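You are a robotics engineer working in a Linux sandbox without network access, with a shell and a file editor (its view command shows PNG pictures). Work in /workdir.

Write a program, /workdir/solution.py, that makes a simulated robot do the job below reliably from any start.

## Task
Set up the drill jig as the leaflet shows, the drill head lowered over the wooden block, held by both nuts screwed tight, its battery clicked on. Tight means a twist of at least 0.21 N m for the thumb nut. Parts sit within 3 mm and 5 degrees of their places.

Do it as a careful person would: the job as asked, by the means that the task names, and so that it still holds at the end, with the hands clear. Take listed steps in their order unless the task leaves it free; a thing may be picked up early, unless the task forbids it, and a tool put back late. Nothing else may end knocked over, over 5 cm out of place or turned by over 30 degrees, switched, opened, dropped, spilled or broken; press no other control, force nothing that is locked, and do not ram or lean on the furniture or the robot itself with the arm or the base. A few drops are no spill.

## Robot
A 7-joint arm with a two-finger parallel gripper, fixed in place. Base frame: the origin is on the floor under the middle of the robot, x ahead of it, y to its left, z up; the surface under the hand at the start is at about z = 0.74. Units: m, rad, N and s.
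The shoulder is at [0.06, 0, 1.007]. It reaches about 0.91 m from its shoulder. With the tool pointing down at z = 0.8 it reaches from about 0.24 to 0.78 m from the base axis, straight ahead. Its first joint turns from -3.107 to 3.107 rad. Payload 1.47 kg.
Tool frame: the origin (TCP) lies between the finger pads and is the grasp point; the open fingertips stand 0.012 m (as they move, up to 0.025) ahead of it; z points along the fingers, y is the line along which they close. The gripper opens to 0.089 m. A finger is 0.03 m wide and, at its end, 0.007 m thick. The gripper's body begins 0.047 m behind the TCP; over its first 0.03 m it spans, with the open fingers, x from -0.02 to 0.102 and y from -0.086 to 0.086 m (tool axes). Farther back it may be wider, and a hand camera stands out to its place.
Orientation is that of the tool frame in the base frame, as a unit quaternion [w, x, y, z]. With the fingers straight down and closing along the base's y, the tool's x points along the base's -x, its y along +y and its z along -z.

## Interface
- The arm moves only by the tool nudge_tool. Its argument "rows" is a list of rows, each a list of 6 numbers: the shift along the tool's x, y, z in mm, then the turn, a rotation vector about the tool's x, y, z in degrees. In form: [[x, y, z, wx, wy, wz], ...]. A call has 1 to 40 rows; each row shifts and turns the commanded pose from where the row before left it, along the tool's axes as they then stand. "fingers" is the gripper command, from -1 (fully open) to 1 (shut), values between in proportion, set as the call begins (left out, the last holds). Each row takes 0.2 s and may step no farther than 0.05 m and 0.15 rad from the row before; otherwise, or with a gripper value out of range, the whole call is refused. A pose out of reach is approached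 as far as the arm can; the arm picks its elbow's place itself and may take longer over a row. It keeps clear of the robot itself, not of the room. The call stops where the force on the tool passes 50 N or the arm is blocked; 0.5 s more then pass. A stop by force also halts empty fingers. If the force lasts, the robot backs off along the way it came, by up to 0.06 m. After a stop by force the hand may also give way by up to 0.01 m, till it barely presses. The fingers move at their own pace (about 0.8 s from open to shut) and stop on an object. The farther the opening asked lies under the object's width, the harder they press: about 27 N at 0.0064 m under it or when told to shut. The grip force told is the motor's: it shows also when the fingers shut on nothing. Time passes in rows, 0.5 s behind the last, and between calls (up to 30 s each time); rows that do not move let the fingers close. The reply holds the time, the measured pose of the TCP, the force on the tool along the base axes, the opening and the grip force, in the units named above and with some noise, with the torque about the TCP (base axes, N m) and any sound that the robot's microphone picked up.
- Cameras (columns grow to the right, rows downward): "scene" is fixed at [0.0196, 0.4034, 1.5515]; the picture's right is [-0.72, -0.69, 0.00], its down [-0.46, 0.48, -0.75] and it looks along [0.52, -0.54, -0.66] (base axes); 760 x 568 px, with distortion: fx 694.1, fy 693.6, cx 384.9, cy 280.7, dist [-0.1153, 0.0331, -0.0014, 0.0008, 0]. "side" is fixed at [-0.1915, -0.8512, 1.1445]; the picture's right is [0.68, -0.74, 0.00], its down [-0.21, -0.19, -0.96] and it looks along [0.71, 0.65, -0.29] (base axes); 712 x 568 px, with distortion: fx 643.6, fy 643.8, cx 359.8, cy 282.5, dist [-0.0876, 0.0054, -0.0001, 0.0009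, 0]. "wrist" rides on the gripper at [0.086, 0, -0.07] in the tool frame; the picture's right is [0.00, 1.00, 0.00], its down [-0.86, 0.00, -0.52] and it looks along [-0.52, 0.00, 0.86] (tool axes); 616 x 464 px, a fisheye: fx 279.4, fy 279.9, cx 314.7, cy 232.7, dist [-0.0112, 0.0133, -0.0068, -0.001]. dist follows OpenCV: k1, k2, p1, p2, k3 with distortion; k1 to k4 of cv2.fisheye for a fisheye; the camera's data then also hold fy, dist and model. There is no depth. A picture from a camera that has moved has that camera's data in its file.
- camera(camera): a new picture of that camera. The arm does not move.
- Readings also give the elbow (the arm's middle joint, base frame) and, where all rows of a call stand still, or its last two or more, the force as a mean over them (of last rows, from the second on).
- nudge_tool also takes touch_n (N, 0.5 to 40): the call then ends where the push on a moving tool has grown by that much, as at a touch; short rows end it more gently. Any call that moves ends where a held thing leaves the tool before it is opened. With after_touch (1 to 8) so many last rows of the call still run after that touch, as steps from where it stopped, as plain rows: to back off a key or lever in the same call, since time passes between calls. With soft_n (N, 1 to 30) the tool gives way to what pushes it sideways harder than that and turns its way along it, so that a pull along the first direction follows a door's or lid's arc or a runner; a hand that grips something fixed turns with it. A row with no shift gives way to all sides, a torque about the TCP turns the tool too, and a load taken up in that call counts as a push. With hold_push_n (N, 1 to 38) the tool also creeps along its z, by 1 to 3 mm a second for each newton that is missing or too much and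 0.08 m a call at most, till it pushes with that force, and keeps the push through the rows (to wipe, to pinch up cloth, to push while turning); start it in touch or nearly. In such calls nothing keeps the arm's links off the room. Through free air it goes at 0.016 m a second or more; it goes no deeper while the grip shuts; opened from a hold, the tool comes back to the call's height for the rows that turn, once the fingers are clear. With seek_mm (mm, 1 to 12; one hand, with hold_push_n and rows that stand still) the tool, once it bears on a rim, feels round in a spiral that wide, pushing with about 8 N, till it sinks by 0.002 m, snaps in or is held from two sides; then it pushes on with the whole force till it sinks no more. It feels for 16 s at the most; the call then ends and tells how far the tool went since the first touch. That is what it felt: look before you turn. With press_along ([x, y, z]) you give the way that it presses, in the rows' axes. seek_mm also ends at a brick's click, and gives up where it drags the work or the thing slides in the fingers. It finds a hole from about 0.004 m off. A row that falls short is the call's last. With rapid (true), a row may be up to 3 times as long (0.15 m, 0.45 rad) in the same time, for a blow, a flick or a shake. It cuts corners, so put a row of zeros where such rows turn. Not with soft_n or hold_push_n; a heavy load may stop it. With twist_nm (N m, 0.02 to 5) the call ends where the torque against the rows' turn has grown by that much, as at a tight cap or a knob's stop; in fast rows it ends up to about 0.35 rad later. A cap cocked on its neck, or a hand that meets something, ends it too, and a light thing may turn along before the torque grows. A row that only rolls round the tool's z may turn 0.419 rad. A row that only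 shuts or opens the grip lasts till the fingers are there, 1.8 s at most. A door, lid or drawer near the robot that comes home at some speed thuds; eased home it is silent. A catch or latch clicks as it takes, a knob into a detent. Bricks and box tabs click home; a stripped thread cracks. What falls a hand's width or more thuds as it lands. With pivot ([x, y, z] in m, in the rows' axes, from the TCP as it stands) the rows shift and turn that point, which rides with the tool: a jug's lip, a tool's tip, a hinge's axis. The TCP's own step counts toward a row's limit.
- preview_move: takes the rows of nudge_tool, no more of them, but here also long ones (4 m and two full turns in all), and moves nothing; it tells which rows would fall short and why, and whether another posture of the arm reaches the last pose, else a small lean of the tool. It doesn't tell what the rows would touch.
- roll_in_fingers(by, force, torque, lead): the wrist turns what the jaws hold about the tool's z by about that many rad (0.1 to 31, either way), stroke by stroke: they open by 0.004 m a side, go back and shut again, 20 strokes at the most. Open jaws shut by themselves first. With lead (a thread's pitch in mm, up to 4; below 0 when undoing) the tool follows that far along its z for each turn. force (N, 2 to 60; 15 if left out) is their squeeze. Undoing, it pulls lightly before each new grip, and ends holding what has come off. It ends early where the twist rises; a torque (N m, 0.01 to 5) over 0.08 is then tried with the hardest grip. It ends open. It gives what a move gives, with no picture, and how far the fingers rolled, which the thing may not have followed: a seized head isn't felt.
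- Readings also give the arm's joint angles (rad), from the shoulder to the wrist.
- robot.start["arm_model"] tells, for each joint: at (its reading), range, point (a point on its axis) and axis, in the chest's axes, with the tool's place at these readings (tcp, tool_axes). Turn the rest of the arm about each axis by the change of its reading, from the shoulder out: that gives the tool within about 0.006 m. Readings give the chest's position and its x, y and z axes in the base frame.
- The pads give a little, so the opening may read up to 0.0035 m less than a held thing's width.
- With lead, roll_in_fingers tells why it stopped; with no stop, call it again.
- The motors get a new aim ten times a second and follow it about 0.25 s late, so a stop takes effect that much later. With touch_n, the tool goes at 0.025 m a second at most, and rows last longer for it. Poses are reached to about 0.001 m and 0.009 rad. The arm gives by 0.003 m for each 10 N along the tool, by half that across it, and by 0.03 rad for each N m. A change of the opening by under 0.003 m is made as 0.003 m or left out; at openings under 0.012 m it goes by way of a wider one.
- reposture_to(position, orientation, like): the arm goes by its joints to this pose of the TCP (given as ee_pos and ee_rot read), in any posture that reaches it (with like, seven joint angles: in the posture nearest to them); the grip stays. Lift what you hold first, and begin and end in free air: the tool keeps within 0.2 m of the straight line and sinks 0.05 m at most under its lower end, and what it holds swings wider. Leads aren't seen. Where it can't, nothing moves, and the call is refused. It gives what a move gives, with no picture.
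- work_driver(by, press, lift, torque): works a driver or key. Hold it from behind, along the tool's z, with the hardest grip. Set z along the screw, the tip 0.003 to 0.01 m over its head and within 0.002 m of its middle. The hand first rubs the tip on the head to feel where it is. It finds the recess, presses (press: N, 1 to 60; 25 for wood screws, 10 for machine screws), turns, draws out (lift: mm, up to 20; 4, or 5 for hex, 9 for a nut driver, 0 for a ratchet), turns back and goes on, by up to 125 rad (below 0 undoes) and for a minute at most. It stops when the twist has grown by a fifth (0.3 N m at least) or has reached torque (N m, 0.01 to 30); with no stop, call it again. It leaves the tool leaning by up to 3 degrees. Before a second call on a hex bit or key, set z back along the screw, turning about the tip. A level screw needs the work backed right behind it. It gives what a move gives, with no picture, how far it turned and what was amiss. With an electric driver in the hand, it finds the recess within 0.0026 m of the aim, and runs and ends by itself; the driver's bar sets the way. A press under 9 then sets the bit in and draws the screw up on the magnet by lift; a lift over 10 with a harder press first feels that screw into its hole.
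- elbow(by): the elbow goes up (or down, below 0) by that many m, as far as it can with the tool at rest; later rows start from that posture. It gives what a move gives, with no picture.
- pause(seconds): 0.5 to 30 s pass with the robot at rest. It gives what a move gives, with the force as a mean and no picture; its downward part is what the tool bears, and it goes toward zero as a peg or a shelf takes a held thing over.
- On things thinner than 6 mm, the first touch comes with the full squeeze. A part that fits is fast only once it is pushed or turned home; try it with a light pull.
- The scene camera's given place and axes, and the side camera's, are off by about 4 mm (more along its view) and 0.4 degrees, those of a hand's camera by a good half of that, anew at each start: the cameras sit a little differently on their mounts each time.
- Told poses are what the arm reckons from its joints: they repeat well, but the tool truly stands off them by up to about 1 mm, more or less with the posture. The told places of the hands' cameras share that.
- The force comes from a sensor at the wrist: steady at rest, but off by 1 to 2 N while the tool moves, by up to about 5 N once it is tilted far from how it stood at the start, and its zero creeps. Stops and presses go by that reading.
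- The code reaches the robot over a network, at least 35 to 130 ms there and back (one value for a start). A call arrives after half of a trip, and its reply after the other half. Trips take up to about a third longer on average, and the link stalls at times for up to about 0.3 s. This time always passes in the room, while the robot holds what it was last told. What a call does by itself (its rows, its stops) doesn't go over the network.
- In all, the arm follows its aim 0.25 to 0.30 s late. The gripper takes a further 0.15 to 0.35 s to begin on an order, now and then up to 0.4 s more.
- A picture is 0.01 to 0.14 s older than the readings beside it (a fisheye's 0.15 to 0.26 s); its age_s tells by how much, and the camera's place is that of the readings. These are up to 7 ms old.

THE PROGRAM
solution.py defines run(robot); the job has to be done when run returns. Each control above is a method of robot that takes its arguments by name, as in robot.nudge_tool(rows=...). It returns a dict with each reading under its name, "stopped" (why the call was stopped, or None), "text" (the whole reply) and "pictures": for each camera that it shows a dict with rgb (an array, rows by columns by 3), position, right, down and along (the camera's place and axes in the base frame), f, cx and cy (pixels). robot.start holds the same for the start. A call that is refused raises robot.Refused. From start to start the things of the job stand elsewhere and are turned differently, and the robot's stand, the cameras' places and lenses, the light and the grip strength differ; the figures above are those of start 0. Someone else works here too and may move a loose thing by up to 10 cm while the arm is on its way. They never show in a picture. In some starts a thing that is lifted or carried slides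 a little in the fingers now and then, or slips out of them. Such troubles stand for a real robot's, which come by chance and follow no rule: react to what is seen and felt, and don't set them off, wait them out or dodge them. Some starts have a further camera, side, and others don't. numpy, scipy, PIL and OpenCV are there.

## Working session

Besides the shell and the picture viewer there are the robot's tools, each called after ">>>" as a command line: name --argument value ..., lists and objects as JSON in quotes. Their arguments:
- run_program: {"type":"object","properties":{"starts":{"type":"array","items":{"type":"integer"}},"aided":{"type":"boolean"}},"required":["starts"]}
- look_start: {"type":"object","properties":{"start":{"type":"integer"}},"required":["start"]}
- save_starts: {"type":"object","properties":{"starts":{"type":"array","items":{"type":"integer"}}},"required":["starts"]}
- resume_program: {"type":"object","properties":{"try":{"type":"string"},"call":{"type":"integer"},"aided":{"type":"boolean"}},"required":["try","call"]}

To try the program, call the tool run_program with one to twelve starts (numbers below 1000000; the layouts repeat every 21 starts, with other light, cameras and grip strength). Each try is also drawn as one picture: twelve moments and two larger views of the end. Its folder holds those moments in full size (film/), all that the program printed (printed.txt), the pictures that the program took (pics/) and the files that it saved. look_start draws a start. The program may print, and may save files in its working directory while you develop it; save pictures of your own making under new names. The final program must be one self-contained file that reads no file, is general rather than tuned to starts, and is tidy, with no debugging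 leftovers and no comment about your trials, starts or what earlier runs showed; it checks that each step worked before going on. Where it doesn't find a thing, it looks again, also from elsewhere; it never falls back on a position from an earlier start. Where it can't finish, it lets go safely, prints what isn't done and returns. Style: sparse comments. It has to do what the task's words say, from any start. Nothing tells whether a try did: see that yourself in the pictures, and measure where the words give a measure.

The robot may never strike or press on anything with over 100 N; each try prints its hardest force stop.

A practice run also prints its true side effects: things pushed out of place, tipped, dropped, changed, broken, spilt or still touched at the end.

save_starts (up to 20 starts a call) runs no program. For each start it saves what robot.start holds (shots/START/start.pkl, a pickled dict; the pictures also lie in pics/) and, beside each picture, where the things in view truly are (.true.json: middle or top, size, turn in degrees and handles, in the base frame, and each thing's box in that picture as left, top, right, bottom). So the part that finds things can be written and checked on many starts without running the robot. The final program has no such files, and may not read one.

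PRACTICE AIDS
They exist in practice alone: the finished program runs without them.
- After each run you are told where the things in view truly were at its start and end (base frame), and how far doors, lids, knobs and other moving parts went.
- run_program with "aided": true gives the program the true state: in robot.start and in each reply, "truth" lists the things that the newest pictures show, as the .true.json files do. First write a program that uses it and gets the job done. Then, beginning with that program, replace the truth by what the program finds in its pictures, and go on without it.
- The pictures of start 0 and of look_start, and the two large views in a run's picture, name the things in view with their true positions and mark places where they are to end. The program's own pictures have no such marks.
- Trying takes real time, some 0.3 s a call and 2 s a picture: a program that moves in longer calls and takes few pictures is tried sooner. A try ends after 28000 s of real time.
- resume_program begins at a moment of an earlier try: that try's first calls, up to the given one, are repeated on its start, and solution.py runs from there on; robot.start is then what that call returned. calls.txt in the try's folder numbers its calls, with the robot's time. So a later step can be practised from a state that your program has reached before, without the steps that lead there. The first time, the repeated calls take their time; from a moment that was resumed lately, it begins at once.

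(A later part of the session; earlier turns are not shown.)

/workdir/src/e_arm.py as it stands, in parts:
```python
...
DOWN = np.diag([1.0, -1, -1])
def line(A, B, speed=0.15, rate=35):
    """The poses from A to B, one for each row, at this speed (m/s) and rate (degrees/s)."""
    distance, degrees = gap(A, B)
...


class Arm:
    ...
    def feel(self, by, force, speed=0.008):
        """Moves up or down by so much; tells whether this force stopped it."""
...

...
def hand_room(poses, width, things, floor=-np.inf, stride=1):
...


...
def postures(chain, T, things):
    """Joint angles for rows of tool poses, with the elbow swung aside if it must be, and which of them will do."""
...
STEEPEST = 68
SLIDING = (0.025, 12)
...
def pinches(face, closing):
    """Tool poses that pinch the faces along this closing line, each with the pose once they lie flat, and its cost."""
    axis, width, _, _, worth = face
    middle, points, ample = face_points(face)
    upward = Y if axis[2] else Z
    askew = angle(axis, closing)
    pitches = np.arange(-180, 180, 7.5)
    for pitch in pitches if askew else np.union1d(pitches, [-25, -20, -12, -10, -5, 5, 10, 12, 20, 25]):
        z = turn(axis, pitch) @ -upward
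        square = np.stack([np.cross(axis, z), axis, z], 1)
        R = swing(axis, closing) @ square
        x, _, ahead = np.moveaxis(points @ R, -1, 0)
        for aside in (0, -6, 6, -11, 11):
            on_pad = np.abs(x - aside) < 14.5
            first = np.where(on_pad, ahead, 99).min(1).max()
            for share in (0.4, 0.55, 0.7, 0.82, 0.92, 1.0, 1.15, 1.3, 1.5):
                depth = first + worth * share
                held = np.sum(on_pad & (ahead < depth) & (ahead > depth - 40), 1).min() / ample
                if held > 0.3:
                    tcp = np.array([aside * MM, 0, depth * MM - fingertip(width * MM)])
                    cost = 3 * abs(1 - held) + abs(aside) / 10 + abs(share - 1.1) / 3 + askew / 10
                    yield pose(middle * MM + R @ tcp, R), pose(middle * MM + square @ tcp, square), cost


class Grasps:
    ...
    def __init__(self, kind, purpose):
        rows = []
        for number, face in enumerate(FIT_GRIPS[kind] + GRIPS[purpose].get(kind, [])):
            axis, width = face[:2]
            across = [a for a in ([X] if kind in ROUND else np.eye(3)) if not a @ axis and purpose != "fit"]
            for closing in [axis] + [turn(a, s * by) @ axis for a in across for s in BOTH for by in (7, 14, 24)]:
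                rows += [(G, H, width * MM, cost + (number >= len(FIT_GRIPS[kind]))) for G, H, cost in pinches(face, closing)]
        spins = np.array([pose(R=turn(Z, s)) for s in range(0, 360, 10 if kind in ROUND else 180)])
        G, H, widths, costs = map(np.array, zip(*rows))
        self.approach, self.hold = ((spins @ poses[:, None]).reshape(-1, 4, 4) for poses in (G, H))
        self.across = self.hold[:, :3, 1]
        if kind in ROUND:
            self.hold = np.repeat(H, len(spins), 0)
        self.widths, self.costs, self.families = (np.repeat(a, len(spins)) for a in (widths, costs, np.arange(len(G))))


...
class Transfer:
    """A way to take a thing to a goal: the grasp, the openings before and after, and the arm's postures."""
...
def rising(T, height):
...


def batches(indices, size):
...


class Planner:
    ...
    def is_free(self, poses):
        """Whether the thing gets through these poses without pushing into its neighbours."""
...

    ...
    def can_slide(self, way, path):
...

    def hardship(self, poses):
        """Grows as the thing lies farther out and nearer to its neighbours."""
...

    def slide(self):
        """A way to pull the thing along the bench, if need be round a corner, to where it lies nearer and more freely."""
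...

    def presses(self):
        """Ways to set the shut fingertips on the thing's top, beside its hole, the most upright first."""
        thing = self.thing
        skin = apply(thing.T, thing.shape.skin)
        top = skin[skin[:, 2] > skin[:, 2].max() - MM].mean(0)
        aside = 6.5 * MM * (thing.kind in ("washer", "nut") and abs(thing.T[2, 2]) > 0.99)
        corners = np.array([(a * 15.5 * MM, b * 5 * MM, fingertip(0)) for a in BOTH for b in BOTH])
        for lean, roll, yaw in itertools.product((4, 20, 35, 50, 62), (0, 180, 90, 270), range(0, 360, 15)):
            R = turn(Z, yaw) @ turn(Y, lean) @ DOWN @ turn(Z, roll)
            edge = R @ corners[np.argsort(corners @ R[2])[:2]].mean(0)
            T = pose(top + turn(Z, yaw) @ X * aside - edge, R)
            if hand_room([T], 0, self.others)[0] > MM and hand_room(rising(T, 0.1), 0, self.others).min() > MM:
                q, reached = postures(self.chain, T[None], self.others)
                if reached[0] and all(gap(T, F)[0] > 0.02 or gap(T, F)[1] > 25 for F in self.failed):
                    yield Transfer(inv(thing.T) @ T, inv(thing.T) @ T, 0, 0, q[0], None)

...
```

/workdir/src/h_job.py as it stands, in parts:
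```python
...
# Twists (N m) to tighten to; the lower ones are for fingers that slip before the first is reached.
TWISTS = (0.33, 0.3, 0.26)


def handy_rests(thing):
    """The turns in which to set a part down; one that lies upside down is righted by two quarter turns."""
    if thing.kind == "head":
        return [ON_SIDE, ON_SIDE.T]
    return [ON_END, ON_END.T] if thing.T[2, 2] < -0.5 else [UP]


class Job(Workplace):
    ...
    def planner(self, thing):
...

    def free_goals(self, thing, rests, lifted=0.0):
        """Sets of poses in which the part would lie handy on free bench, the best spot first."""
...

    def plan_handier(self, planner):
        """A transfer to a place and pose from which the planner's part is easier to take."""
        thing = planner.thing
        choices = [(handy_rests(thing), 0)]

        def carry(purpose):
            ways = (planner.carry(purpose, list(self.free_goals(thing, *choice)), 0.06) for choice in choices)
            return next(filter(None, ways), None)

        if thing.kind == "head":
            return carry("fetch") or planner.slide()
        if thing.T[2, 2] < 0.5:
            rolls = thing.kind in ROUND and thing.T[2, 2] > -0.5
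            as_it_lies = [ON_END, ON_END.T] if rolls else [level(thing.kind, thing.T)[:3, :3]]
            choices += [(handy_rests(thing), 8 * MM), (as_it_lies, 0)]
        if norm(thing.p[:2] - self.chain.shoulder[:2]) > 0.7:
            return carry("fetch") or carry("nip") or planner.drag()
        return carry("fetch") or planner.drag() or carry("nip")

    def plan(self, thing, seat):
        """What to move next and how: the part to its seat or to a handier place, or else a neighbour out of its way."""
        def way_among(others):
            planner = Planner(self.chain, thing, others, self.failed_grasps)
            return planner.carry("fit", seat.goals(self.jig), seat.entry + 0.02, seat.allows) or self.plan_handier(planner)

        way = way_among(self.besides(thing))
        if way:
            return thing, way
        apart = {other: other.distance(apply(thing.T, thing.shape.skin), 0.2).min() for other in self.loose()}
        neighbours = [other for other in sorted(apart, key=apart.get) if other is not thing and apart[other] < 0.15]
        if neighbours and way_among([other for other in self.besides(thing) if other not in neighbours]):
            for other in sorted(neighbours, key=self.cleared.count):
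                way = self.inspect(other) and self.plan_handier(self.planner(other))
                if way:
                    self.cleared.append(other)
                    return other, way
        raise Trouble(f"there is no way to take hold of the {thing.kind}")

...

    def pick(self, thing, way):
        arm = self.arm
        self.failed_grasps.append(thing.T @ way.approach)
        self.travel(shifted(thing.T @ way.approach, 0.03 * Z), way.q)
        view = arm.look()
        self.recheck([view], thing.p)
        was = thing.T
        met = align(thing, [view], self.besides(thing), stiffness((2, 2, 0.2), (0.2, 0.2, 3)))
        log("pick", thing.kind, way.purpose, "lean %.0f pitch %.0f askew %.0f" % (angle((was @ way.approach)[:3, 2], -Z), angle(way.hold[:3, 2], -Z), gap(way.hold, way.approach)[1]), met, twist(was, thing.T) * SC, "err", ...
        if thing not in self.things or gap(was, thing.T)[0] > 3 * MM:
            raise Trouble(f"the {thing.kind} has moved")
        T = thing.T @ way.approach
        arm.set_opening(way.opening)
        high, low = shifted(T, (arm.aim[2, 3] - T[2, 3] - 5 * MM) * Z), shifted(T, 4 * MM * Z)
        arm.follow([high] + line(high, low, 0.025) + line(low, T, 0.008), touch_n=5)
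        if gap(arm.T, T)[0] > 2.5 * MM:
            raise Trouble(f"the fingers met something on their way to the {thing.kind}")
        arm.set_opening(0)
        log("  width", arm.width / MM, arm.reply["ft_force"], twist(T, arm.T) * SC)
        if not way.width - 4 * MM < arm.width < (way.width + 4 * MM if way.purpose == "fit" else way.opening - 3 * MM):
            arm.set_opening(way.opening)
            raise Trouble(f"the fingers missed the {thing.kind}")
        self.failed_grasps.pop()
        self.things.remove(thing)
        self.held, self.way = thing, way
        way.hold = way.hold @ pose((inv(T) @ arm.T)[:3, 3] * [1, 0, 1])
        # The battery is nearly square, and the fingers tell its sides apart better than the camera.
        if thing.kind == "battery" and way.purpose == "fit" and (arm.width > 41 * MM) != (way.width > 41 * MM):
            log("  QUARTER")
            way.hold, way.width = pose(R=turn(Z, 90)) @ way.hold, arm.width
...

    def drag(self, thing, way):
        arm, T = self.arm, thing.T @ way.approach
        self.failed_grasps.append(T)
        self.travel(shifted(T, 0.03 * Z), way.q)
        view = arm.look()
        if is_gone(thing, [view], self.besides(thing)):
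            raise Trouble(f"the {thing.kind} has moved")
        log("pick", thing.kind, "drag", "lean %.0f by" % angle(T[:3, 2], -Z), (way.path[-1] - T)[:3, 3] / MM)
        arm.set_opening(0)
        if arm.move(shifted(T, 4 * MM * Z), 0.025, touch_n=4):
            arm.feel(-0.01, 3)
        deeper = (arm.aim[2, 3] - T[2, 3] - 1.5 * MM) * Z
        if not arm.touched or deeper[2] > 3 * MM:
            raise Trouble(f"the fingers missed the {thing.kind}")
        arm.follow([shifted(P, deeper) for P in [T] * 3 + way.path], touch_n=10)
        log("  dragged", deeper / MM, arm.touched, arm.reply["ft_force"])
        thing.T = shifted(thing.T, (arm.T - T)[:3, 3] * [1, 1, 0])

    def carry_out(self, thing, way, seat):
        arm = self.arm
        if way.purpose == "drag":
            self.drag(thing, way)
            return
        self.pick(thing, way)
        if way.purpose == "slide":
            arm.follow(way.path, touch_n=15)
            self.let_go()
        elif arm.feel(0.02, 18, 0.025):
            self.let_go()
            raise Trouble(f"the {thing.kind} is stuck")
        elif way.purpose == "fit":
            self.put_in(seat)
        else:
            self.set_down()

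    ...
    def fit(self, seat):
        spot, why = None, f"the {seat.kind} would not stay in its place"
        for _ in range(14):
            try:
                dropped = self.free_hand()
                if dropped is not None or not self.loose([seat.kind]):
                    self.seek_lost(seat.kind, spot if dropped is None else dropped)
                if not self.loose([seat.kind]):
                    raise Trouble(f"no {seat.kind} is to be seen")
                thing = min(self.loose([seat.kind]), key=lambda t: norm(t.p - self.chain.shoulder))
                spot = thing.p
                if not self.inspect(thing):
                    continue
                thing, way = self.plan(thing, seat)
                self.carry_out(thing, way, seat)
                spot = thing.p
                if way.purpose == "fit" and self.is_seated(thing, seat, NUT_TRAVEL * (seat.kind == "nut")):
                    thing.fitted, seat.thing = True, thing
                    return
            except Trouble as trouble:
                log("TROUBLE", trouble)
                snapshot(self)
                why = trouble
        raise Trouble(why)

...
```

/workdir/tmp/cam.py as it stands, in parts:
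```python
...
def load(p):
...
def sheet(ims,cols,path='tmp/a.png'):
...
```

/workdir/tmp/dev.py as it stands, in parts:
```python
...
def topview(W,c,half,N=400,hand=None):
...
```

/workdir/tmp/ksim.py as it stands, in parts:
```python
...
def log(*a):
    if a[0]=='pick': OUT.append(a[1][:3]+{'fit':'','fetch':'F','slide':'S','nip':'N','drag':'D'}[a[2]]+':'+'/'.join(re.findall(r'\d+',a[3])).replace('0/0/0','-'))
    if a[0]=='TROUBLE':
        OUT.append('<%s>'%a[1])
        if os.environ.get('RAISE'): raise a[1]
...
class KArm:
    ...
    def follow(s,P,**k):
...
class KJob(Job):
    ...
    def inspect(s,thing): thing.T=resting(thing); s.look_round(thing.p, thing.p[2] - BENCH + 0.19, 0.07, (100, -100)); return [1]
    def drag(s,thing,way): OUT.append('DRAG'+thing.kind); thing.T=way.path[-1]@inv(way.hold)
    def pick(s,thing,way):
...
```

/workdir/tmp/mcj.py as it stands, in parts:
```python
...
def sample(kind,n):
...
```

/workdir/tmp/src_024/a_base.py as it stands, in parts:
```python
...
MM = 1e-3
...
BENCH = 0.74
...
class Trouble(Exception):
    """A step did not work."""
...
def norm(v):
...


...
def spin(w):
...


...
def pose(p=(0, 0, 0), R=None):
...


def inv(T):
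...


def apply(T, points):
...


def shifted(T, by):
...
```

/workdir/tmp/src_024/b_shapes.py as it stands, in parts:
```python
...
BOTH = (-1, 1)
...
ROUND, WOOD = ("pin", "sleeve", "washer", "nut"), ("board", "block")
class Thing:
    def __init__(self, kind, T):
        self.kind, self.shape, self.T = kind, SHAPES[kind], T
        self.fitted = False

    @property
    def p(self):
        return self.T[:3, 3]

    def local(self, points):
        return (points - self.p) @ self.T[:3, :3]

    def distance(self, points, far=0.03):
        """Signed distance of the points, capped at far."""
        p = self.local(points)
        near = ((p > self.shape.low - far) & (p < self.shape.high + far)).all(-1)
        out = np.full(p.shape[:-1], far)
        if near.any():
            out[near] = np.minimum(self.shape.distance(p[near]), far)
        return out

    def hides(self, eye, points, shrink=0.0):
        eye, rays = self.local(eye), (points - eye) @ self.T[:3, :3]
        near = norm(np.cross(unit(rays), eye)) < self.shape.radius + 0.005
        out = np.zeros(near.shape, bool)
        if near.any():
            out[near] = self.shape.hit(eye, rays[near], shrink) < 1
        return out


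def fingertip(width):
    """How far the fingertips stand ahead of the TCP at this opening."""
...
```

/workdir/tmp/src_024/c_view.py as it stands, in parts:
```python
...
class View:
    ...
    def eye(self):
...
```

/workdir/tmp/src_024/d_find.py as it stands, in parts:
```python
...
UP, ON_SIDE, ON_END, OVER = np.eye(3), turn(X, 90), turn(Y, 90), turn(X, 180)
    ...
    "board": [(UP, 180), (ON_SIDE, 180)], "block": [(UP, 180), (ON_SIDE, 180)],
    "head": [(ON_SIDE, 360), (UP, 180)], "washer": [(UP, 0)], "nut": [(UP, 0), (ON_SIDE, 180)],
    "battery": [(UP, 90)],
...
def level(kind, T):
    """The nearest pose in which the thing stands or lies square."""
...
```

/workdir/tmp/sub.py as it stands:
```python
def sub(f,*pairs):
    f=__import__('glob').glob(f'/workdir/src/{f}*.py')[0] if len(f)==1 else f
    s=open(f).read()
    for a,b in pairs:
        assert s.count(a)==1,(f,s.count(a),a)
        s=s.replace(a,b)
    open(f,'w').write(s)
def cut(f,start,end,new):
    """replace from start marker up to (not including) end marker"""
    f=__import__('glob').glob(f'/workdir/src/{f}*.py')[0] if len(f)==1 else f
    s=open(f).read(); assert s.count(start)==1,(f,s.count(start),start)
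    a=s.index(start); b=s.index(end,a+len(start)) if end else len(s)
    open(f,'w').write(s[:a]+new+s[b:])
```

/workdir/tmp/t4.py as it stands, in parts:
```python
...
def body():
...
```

View /workdir/runs/032_start0/film.png

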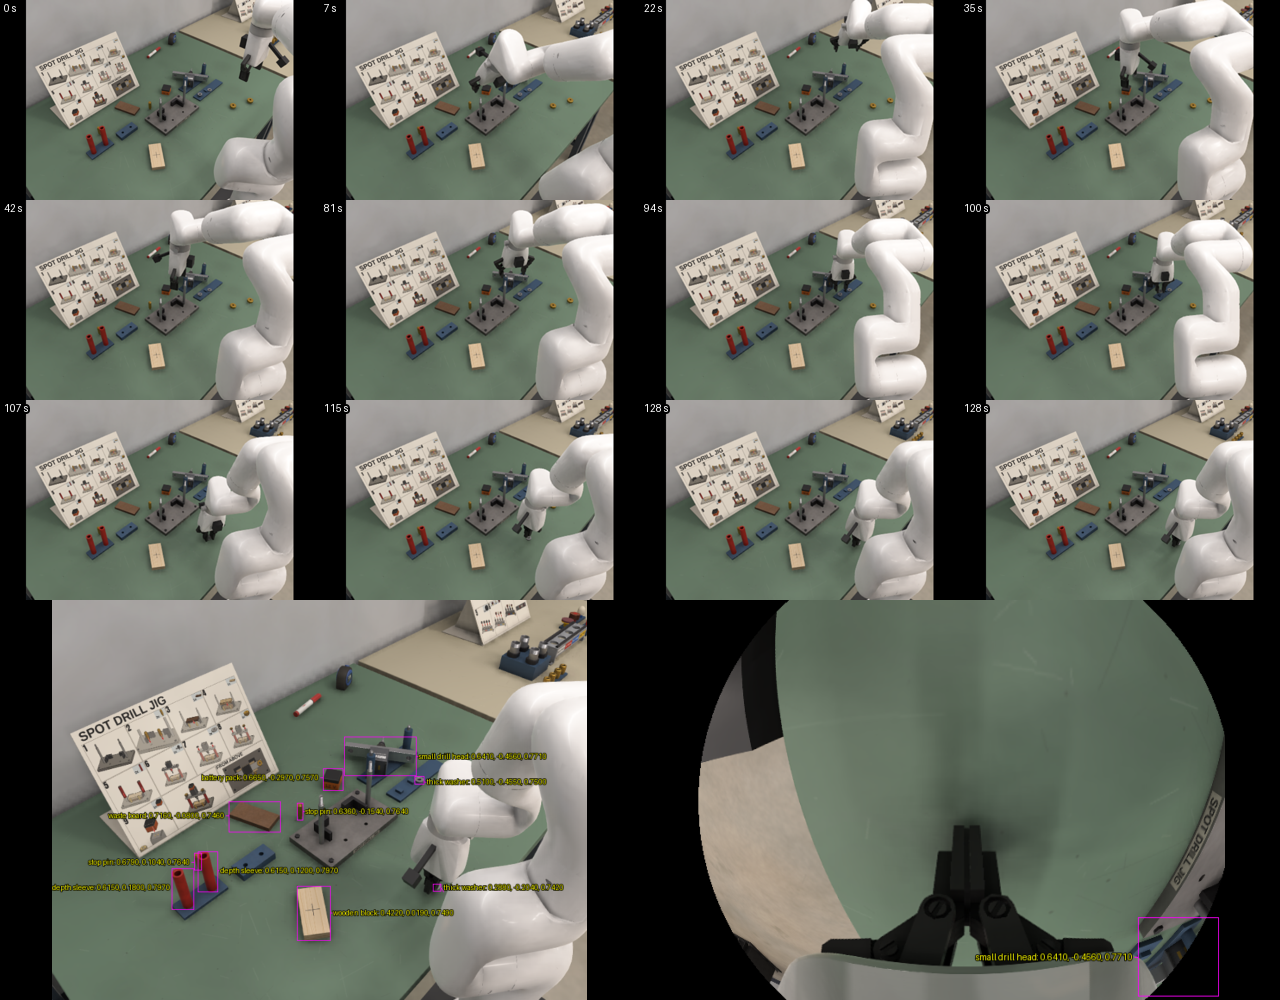

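```bash
cd /workdir; export OMP_NUM_THREADS=1 OPENBLAS_NUM_THREADS=1; cp -r src tmp/src_drag; cat > tmp/e.py <<'EOF'
from sub import *
cut('e','    def presses(self)',None,'''    def shove(self):
        """A way to push the thing out of a tight spot with the shut fingertips; one that rolls is best pushed endwise."""
        thing, rng = self.thing, np.random.default_rng(len(self.failed))
        skin, middle = apply(thing.T, thing.shape.skin), apply(thing.T, thing.shape.body.centre)
        foot, tall = skin[:, 2].min(), np.ptp(skin[:, 2])
        ranges = [(0, 360), (0.02, 0.1), (0.004, 0.02), (1.5 * MM, tall - 3 * MM), (0, 360), (0, STEEPEST), (0, 4)]
        bearing, far, behind, height, yaw, lean, roll = (rng.uniform(*span, 30000) for span in ranges)
        ahead = spin(np.radians(bearing)[:, None] * Z) @ X
        R = Rotation.from_euler("ZYZ", np.stack([yaw, lean, 90 * np.floor(roll)], 1), degrees=True).as_matrix() @ DOWN
        lowest = -np.sign(R[:, 2].round(6)) * [15.5 * MM, 7 * MM, fingertip(0)]
        tips = middle + ahead * ((ahead @ (skin - middle).T).min(1) - behind)[:, None]
        tips[:, 2] = foot + height
        T = np.tile(np.eye(4), (len(R), 1, 1))
        T[:, :3, :3], T[:, :3, 3] = R, tips - (R @ lowest[..., None])[..., 0]
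        ends = shifted(np.tile(thing.T, (len(T), 1, 1)), ahead * far[:, None])
        last = shifted(T, ahead * (far + 4 * MM)[:, None])
        costs = self.hardship(ends) + far / 10 + behind / 2 + lean / 4000 + np.abs(height - min(0.35 * tall, 0.009))
        if thing.rolls:
            costs -= 0.025 * np.abs(ahead @ thing.T[:3, 2])
        for batch in batches(np.argsort(costs), 300):
            for poses, things in ((T, self.others + [thing]), (last, self.others)):
                batch = batch[hand_room(poses[batch], 0, things, BENCH, 11) > 0] if len(batch) else batch
            for i in (i for i in batch if self.is_free(line(thing.T, ends[i], *SLIDING))):
                if hand_room(rising(T[i], 0.1), 0, self.others + [thing]).min() < 0:
                    continue
                q, reached = postures(self.chain, T[i][None], self.others)
                way = Transfer(inv(thing.T) @ T[i], inv(ends[i]) @ last[i], 0, 0, q[0], None)
                way.purpose, way.path = "shove", line(thing.T @ way.hold, last[i], *SLIDING)
                if reached[0] and self.can_slide(way, way.path) and hand_room(rising(last[i], 0.1), 0, self.others).min() > 0:
                    return way
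        return None
''')
sub('e',("for s in BOTH for by in (7, 14, 24)]:","for s in BOTH for by in (7, 14, 24) if by < 2.5 * worth]:"),
("            axis, width = face[:2]\n","            axis, width, _, _, worth = face\n"))
sub('b',('''    def local(self, points):''','''    @property
    def rolls(self):
        return self.kind in ROUND and abs(self.T[2, 2]) < 0.5

    def local(self, points):'''))
sub('h',('''            rolls = thing.kind in ROUND and thing.T[2, 2] > -0.5
            as_it_lies = [ON_END, ON_END.T] if rolls else''','''            as_it_lies = [ON_END, ON_END.T] if thing.rolls else'''),
('carry("nip") or planner.drag()','carry("nip") or planner.shove()'),('planner.drag() or','planner.shove() or'),
('''        if way.purpose == "drag":
            self.drag(thing, way)''','''        if way.purpose == "shove":
            self.shove(thing, way)'''))
cut('h','    def drag(self','    def carry_out','''    def shove(self, thing, way):
        T = self.approach(thing, way)
        self.arm.follow(way.path, touch_n=6)
        log("  shoved", (self.arm.T - T)[:3, 3] / MM, self.arm.touched)
        thing.T = shifted(thing.T, ((self.arm.T @ inv(way.hold))[:3, 3] - thing.p) * [1, 1, 0])

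''')
sub('h',('''    def pick(self, thing, way):
        arm = self.arm
''','''    def approach(self, thing, way):
        """Brings the fingers down to the thing, after a last look that it is still there; gives their pose."""
        arm = self.arm
'''),('''on their way to the {thing.kind}")
''','''on their way to the {thing.kind}")
        return T

    def pick(self, thing, way):
        arm, T = self.arm, self.approach(thing, way)
'''))
s=open('/workdir/tmp/ksim.py').read().replace("'drag':'D'","'shove':'D'").replace("def drag(s","def shove(s"); open('/workdir/tmp/ksim.py','w').write(s)
s=open('/workdir/tmp/mcj.py').read().replace("'drag'","'shove'"); open('/workdir/tmp/mcj.py','w').write(s)
EOF
python3 tmp/e.py
(timeout 570 python3 tmp/mcj.py pin:0:30 nut:0:30 > tmp/m1.txt 2>&1 &) ; timeout 570 python3 tmp/mcj.py washer:0:40 sleeve:0:12 battery:0:12 > tmp/m2.txt 2>&1; sleep 2; wc -l tmp/m[12].txt; cat tmp/m1.txt tmp/m2.txt | grep -E "shove|None|rror"
```

```text
  60 tmp/m1.txt
  64 tmp/m2.txt
 124 total
pin 3 [-21.  17.   7.] [-1.    0.08  0.  ] None 27s
pin 4 [133.   2.  -9.] [-0.15 -0.99  0.  ] shove32 [137. -97.] fit53 2s
pin 7 [38. 79. -9.] [-0.99 -0.16  0.  ] None 13s
pin 10 [137. -58.  -9.] [-0.88 -0.47  0.  ] shove19 [  96. -145.] fit53 2s
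pin 18 [-125.   94.   -9.] [-0.39  0.92  0.  ] shove33 [-202.  153.] fetch53 3s
pin 19 [-24.  85.  -9.] [0.99 0.15 0.  ] shove17 [-98. 139.] fetch53 3s
pin 21 [-123.   26.   -9.] [-0.12 -0.99  0.  ] shove2 [-124.    3.] shove2 [-125.  -20.] shove40 [-127. -108.] fit53 7s
pin 28 [106.  77.  -9.] [-1.  -0.1  0. ] None 13s
pin 29 [-135.    1.   -9.] [-0.12  0.99  0.  ] shove0 [-157.  -96.] fit53 2s
nut 15 [103.  11.   8.] [-0. -0. -1.] shove54 [105. -80.] fetch45 32s
washer 2 [-72. -40.   2.] [0. 0. 1.] shove56 [-165.  -14.] fit0 12s
washer 4 [133.   2. -14.] [0. 0. 1.] shove48 [131. -97.] fit0 4s
washer 14 [ 99. -28.   2.] [0. 0. 1.] shove66 [ 66. -90.] fit0 18s
washer 21 [84. 21.  2.] [0. 0. 1.] None 22s
washer 27 [ 59. -37.   2.] [0. 0. 1.] None 26s
washer 29 [-135.    1.  -14.] [0. 0. 1.] shove61 [-173.  -80.] fit0 4s
washer 32 [-102.   14.    2.] [0. 0. 1.] shove46 [-159.  -44.] fit0 12s
washer 33 [  5. -52.   2.] [0. 0. 1.] shove52 [ 57. -65.] fit8 16s
washer 36 [-96. -20.   2.] [0. 0. 1.] shove45 [ -46. -104.] fit0 13s
washer 37 [ 61. -36.   2.] [0. 0. 1.] None 24s
washer 38 [ -4. -50.   2.] [0. 0. 1.] shove51 [ 15. -45.] None 43s
sleeve 1 [-142.   51.   -5.] [-0.24  0.97  0.  ] shove15 [-148.  148.] fetch23 14s
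sleeve 4 [133.   2.  -5.] [-0.15 -0.99  0.  ] shove1 [139. -21.] fetch53 8s
battery 4 [-85.  39.  20.] [-0.99 -0.13  0.  ] shove43 [-152.   17.] fit68 58s
```

```bash
cd /workdir; export OMP_NUM_THREADS=1 OPENBLAS_NUM_THREADS=1; cat > tmp/t6.py <<'EOF'
import sys; sys.argv=sys.argv[:1]
from mcj import *
ims=[]
for n in (7,28):
    s,W,p=sample('pin',n); h=[w for w in W if w.kind=='pin'][0]; ims.append(topview(W,h.p,.25,400))
cam.sheet(ims,2,'/workdir/tmp/a.png')
EOF
python3 tmp/t6.py
```

```text
(no output)
```

View /workdir/tmp/a.png

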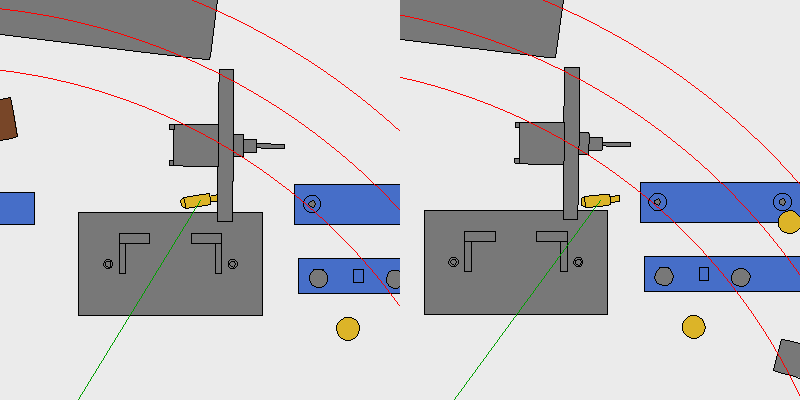

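```bash
cd /workdir; export OMP_NUM_THREADS=1 OPENBLAS_NUM_THREADS=1; cat > tmp/e.py <<'EOF'
from sub import *
cut('e','    def shove(self)',None,'''    def shove(self, purpose):
        """A way to get the thing out of a tight spot with the shut fingertips: to push it from behind, or drag it by its top."""
        thing, rng = self.thing, np.random.default_rng(len(self.failed))
        skin, middle = apply(thing.T, thing.shape.skin), apply(thing.T, thing.shape.body.centre)
        foot, tall = skin[:, 2].min(), np.ptp(skin[:, 2])
        spans = [(0, 360), (0.02, 0.1), (0.004, 0.02), (1.5 * MM, tall - 3 * MM), (0, 360), (0, STEEPEST), (0, 4)]
        bearing, far, behind, height, yaw, lean, roll = (rng.uniform(*span, 30000) for span in spans)
        ahead = spin(np.radians(bearing)[:, None] * Z) @ X
        tips = middle + ahead * ((ahead @ (skin - middle).T).min(1) - behind)[:, None]
        tips[:, 2] = foot + height
        if purpose == "drag":
            tips = skin[skin[:, 2] > foot + tall - MM].mean(0) + 2 * MM * (ahead + Z)
        T = np.tile(np.eye(4), (len(tips), 1, 1))
        T[:, :3, :3] = Rotation.from_euler("ZYZ", np.stack([yaw, lean, 90 * (roll // 1)], 1), degrees=True).as_matrix() @ DOWN
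        lowest = -np.sign(T[:, 2, :3].round(6)) * [15.5 * MM, 7 * MM, fingertip(0)]
        T[:, :3, 3] = tips - (T[:, :3, :3] @ lowest[..., None])[..., 0]
        ends = shifted(np.tile(thing.T, (len(T), 1, 1)), ahead * far[:, None])
        last = shifted(T, ahead * (far + 4 * MM)[:, None])
        endwise = thing.rolls * np.abs(ahead @ thing.T[:3, 2])
        costs = self.hardship(ends) + far / 10 + behind / 2 + lean / 4000 + np.abs(height - min(0.35 * tall, 0.009)) - endwise / 40
        for batch in batches(np.argsort(costs), 300):
            for poses, things in ((T, self.others + [thing]), (last, self.others)):
                batch = batch[hand_room(poses[batch], 0, things, BENCH, 11) > 0] if len(batch) else batch
            for i in (i for i in batch if self.is_free(line(thing.T, ends[i], *SLIDING))):
                if hand_room(rising(T[i], 0.1), 0, self.others + [thing]).min() < 0:
                    continue
                q, reached = postures(self.chain, T[i][None], self.others)
                way = Transfer(inv(thing.T) @ T[i], inv(ends[i]) @ last[i], 0, 0, q[0], None)
                way.purpose, way.path = purpose, line(thing.T @ way.hold, last[i], *SLIDING)
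                if reached[0] and self.can_slide(way, way.path) and hand_room(rising(last[i], 0.1), 0, self.others).min() > 0:
                    return way
        return None
''')
cut('h','    def plan_handier(self','    def plan(self','''    def plan_handier(self, planner):
        """A transfer to a place and pose from which the planner's part is easier to take."""
        thing = planner.thing
        choices = [(handy_rests(thing), 0)]

        def way_to(purpose):
            if purpose in SHOVES:
                return planner.shove(purpose)
            return first(planner.carry(purpose, list(self.free_goals(thing, *choice)), 0.06) for choice in choices)

        if thing.kind == "head":
            return way_to("fetch") or planner.slide()
        if thing.T[2, 2] < 0.5:
            as_it_lies = [ON_END, ON_END.T] if thing.rolls else [level(thing.kind, thing.T)[:3, :3]]
            choices += [(handy_rests(thing), 8 * MM), (as_it_lies, 0)]
        far = norm(thing.p[:2] - self.chain.shoulder[:2]) > 0.7
        return first(map(way_to, ("fetch", "nip", *SHOVES) if far else ("fetch", *SHOVES, "nip")))

''')
cut('h','    def shove(self','    def carry_out','''    def shove(self, thing, way):
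        arm, T = self.arm, self.approach(thing, way)
        path = way.path
        if way.purpose == "drag":
            if not arm.feel(-8 * MM, 3):
                raise Trouble(f"the fingers missed the {thing.kind}")
            path = [shifted(P, (arm.aim[2, 3] - P[2, 3] - 1.2 * MM) * Z) for P in [T] * 3 + path]
        arm.follow(path, touch_n=9)
        log("  shoved", (arm.T - T)[:3, 3] / MM, arm.touched)
        thing.T = shifted(thing.T, ((arm.T @ inv(way.hold))[:3, 3] - thing.p) * [1, 1, 0])

''')
sub('h',('if way.purpose == "shove":','if way.purpose in SHOVES:'),
('TWISTS = (0.33, 0.3, 0.26)\n','TWISTS = (0.33, 0.3, 0.26)\nSHOVES = ("push", "drag")\n\n\ndef first(ways):\n    return next(filter(None, ways), None)\n'),
('''        spot, why = None, f"the {seat.kind} would not stay in its place"
''','''        spot, troubles = None, [f"the {seat.kind} would not stay in its place"]
'''),
('''                why = trouble
        raise Trouble(why)''','''                troubles.append(str(trouble))
                if troubles.count(troubles[-1]) == 5:
                    break
        raise Trouble(troubles[-1])'''))
sub('d',('"washer": [(UP, 0)],','"washer": [(UP, 0), (ON_SIDE, 180)],'))
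s=open('/workdir/tmp/ksim.py').read().replace("'shove':'D'","'push':'P','drag':'D'"); open('/workdir/tmp/ksim.py','w').write(s)
s=open('/workdir/tmp/mcj.py').read().replace("!='shove'"," not in SHOVES"); open('/workdir/tmp/mcj.py','w').write(s)
EOF
python3 tmp/e.py; grep -n "first" src/*.py | head; (timeout 570 python3 tmp/mcj.py pin:3:4 pin:7:8 washer:21:22 washer:27:28 washer:37:39 > tmp/m1.txt 2>&1 &) ; python3 - <<'EOF'
import pickle,numpy as np
st,L=pickle.load(open('/workdir/runs/028_start11/log.pkl','rb'))
for i,(n,k,r) in enumerate(L,1):
    if 1408<=i<=1425 and n[0]=='r': print(i,np.round(k['position'],3),np.round(k['like'],2),r if isinstance(r,str) else 'ok')
EOF
```

```text
src/e_arm.py:41:        for first in range(0, len(poses), 40):
src/e_arm.py:42:            way = [self.aim] + poses[first:first + 40]
src/e_arm.py:225:            first = np.where(on_pad, ahead, 99).min(1).max()
src/e_arm.py:227:                depth = first + worth * share
src/e_arm.py:279:        """Grasps that can be taken where the thing lies and may serve one of the goals, best first."""
src/e_arm.py:323:        """Shallow grasps for a thing that is barely in reach or hemmed in, best first."""
src/e_arm.py:395:        """A transfer through the air to a goal from the first set that will do."""
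src/f_seats.py:6:    """A part's place on the jig, how far above it the part first meets the jig, and where it may be let go (mm)."""
src/f_seats.py:21:        """Sets of poses in which the part may be let go, the lowest first."""
src/g_place.py:154:        """Looks for a part that has gone: near the spot first, then everywhere."""
1408 [ 0.228 -0.296  0.891] [-1.05 -0.22  0.    2.48 -0.    1.02 -0.  ] ok
1411 [ 0.105 -0.338  0.891] [-1.44 -0.22  0.    2.48 -0.    1.02 -0.  ] ok
1414 [ 0.138 -0.233  0.984] [-1.25 -0.69  0.    2.56 -0.    1.41 -0.  ] it found no way there; nothing moved
1415 [ 0.127 -0.29   0.944] [-1.32 -0.46 -0.02  2.52 -0.01  1.21  0.  ] ok
1416 [ 0.138 -0.233  0.984] [-1.25 -0.69  0.    2.56 -0.    1.41 -0.  ] it found no way there; nothing moved
1417 [ 0.134 -0.263  0.965] [-1.29 -0.57 -0.    2.54  0.    1.31 -0.  ] ok
1418 [ 0.138 -0.233  0.984] [-1.25 -0.69  0.    2.56 -0.    1.41 -0.  ] it found no way there; nothing moved
1419 [ 0.137 -0.248  0.975] [-1.25 -0.63 -0.02  2.55 -0.01  1.36  0.01] ok
1420 [ 0.138 -0.233  0.984] [-1.25 -0.69  0.    2.56 -0.    1.41 -0.  ] it found no way there; nothing moved
1421 [ 0.138 -0.233  0.984] [-1.25 -0.69  0.    2.56 -0.    1.41 -0.  ] it found no way there; nothing moved
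1422 [ 0.137 -0.24   0.979] [-1.24 -0.66 -0.01  2.56 -0.01  1.38  0.  ] it found no way there; nothing moved
1423 [ 0.136 -0.244  0.977] [-1.24 -0.64 -0.02  2.55 -0.01  1.37  0.  ] ok
1424 [ 0.137 -0.24   0.979] [-1.24 -0.66 -0.01  2.56 -0.01  1.38  0.  ] it found no way there; nothing moved
1425 [ 0.137 -0.243  0.978] [-1.23 -0.65 -0.03  2.55 -0.01  1.38  0.01] it found no way there; nothing moved
```

```bash
cd /workdir; cat tmp/m1.txt; python3 - <<'EOF'
import pickle,numpy as np,glob
for f in sorted(glob.glob('/workdir/runs/0[12]*/log.pkl')):
    if f.split('/')[3]<'014': continue
    st,L=pickle.load(open(f,'rb'))
    R=[(k['like'],isinstance(r,str)) for n,k,r in L if n=='reposture_to']
    if len(R)<40: continue
    q=np.array([r[0] for r in R]); bad=np.array([r[1] for r in R])
    i=q[:,1].argmin()
    print(f.split('/')[3][:3]+'_'+f.split('/')[3][9:],np.round(st['pictures']['scene']['position'][:2],2),q[i,[0,1,3]].round(1),(q[:,1]<-.5).sum(),*( ['REF',bad.sum(),q[bad][0].round(1)] if bad.any() else []),end=' | ')
EOF
```

```text
014_22 [ 0.39 -0.88] [-0.6 -0.5  2.6] 1 | 014_23 [0.15 0.42] [-0.4 -0.5  2.6] 1 | 014_25 [-0.05 -0.43] [ 0.6 -0.5  2.4] 0 REF 5 [-0.4 -0.3 -0.1  2.8 -0.8 -0.7  0.4] | 014_28 [0.53 0.58] [-0.3 -0.5  2.4] 0 | 014_38 [ 0.26 -0.97] [-0.3 -0.5  2.4] 0 REF 1 [-0.5 -0.3  0.   2.5  1.9  0.4 -2.2] | 016_24 [ 0.42 -0.89] [ 0.4 -0.7  2.6] 2 | 016_26 [-0.02 -0.94] [ 0.6 -0.5  2.4] 0 | 016_27 [ 0.19 -0.7 ] [ 0.6 -0.8  2.6] 8 | 016_30 [ 0.63 -0.9 ] [ 0.6 -0.5  2.4] 0 REF 2 [ 0.   0.6 -0.   1.1 -0.5  1.7 -1. ] | 016_31 [ 0.25 -0.75] [-1.  -0.5  2.4] 0 REF 3 [-0.2  0.  -0.1  2.1 -2.5 -0.3  2.3] | 016_33 [-0.3 -0.9] [ 0.6 -0.5  2.4] 0 | 016_35 [ 0.06 -0.82] [ 0.6 -0.5  2.5] 1 REF 1 [-1.4  0.3  0.   2.   0.8  1.4 -2.7] | 016_36 [-0.14  0.57] [-0.3 -0.5  2.4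] 0 | 016_39 [0.4  0.47] [-1.  -0.5  2.4] 0 | 016_41 [0.33 0.44] [-0.3 -0.5  2. ] 0 | 017_11 [0.28 0.67] [-1.6 -1.2  3. ] 70 REF 25 [-0.5 -0.3  0.   2.4  0.9  0.9  1. ] | 017_16 [0.45 0.57] [ 0.5 -0.6  2.5] 1 REF 2 [-0.2  0.5 -0.   1.2 -0.7  1.8  2.2] | 017_19 [-0.1  -0.95] [ 0.5 -0.5  2.5] 1 REF 1 [-0.7 -0.2  0.   2.3  1.1  0.9 -2.4] | 017_8 [ 0.28 -0.83] [ 0.3 -0.5  2.4] 0 | 018_13 [ 0.22 -1.08] [ 0.1 -0.4  2.6] 0 | 018_15 [ 0.28 -0.91] [-1.  -0.4  2.6] 0 | 018_6 [ 0.09 -0.54] [ 0.6 -0.4  2.6] 0 | 019_13 [ 0.22 -1.08] [ 0.1 -0.5  2.4] 1 REF 7 [ 0.4  0.  -0.   2.5 -1.1  0.7  2.4] | 019_27 [ 0.19 -0.7 ] [ 0.3 -0.5  2.4] 0 | 019_36 [-0.14  0.57] [-0.7 -0.5  2.4] 0 REF 2 [-0.2 -0.2 -0.   2.4  1.6  0.2  1.4] | 020_0 [0.02 0.4 ] [-0.5 -0.5  2.5] 1 REF 1 [ 0.7  0.4 -0.   1.8 -0.8  1.6  2.7] | 020_19 [-0.1  -0.95] [ 0.2 -0.5  2.5] 1 | 020_8 [ 0.28 -0.83] [-0.4 -0.5  2.6] 0 | 021_43 [ 0.32 -0.75] [-1.  -0.4  2.5] 0 | 021_44 [ 0.22 -0.68] [-0.3 -0.5  2.1] 0 | 021_46 [0.45 0.68] [-0.  -0.4  2.5] 0 | 021_51 [ 0.44 -0.76] [ 0.6 -0.4  2.5] 0 REF 2 [-0.   0.6 -0.   1.  -0.4  1.7 -0.8] | 021_56 [0.07 0.4 ] [-1.  -0.4  2.6] 0 REF 2 [-0.1  0.1 -0.   1.4 -0.2  1.7 -0.4] | 021_59 [ 0.13 -0.63] [ 0.3 -0.5  2.2] 0 | 024_100 [ 0.2  -0.81] [ 0.  -0.7  2.6] 2 | 024_101 [0.01 0.39] [ 0.1 -0.4  2.9] 0 | 024_102 [ 0.19 -0.88] [-0.6 -0.4  2. ] 0 | 024_103 [ 0.21 -0.87] [ 0.6 -0.4  2.6] 0 | 024_104 [0.24 0.42] [-1.  -0.4  2.6] 0 | 024_105 [ 0.   -1.01] [ 0.4 -0.6  2. ] 1 | 024_106 [ 0.41 -0.86] [ 0.3 -0.6  2. ] 1 | 024_107 [ 0.01 -0.82] [ 0.2 -0.5  2.1] 0 | 024_108 [0.26 0.54] [ 0.4 -0.5  2.4] 0 | 024_109 [0.38 0.74] [-0.4 -0.7  2.5] 1 REF 2 [-0.4 -0.2 -0.1  2.8 -0.8 -0.7  0.4] | 028_11 [0.28 0.67] [-1.2 -0.7  2.6] 38 REF 32 [-0.6  0.   0.   2.3  1.1  1.1  0.8] | 028_13 [ 0.22 -1.08] [-1.  -0.4  2.5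] 0 | 028_16 [0.45 0.57] [-0.4 -0.5  2.7] 0 REF 1 [ 0.6  0.2 -0.   2.  -0.8  1.4  2.7] | 028_8 [ 0.28 -0.83] [-0.1 -0.5  2.4] 0 | 
```

```bash
cd /workdir; ls; wc -l src/*.py; cat build.sh; cat tmp/m1.txt | tail -20; ps aux | grep python | head
```

```text
__pycache__
build.sh
pics
runs
shots
solution.py
src
start0
tmp
  157 src/a_base.py
  210 src/b_shapes.py
  187 src/c_view.py
  281 src/d_find.py
  480 src/e_arm.py
   46 src/f_seats.py
  167 src/g_place.py
  371 src/h_job.py
 1899 total
#!/bin/bash
cd /workdir; cat src/*.py > solution.py; cat tmp/tail.py $@ >> solution.py; python3 -m py_compile solution.py && wc -l solution.py
agent     7644  0.0  0.0   7696  3232 ?        S    11:18   0:00 timeout 570 python3 tmp/mcj.py pin:3:4 pin:7:8 washer:21:22 washer:27:28 washer:37:39
agent     7685  0.0  0.0   4320  2636 ?        S    11:19   0:00 grep python
```

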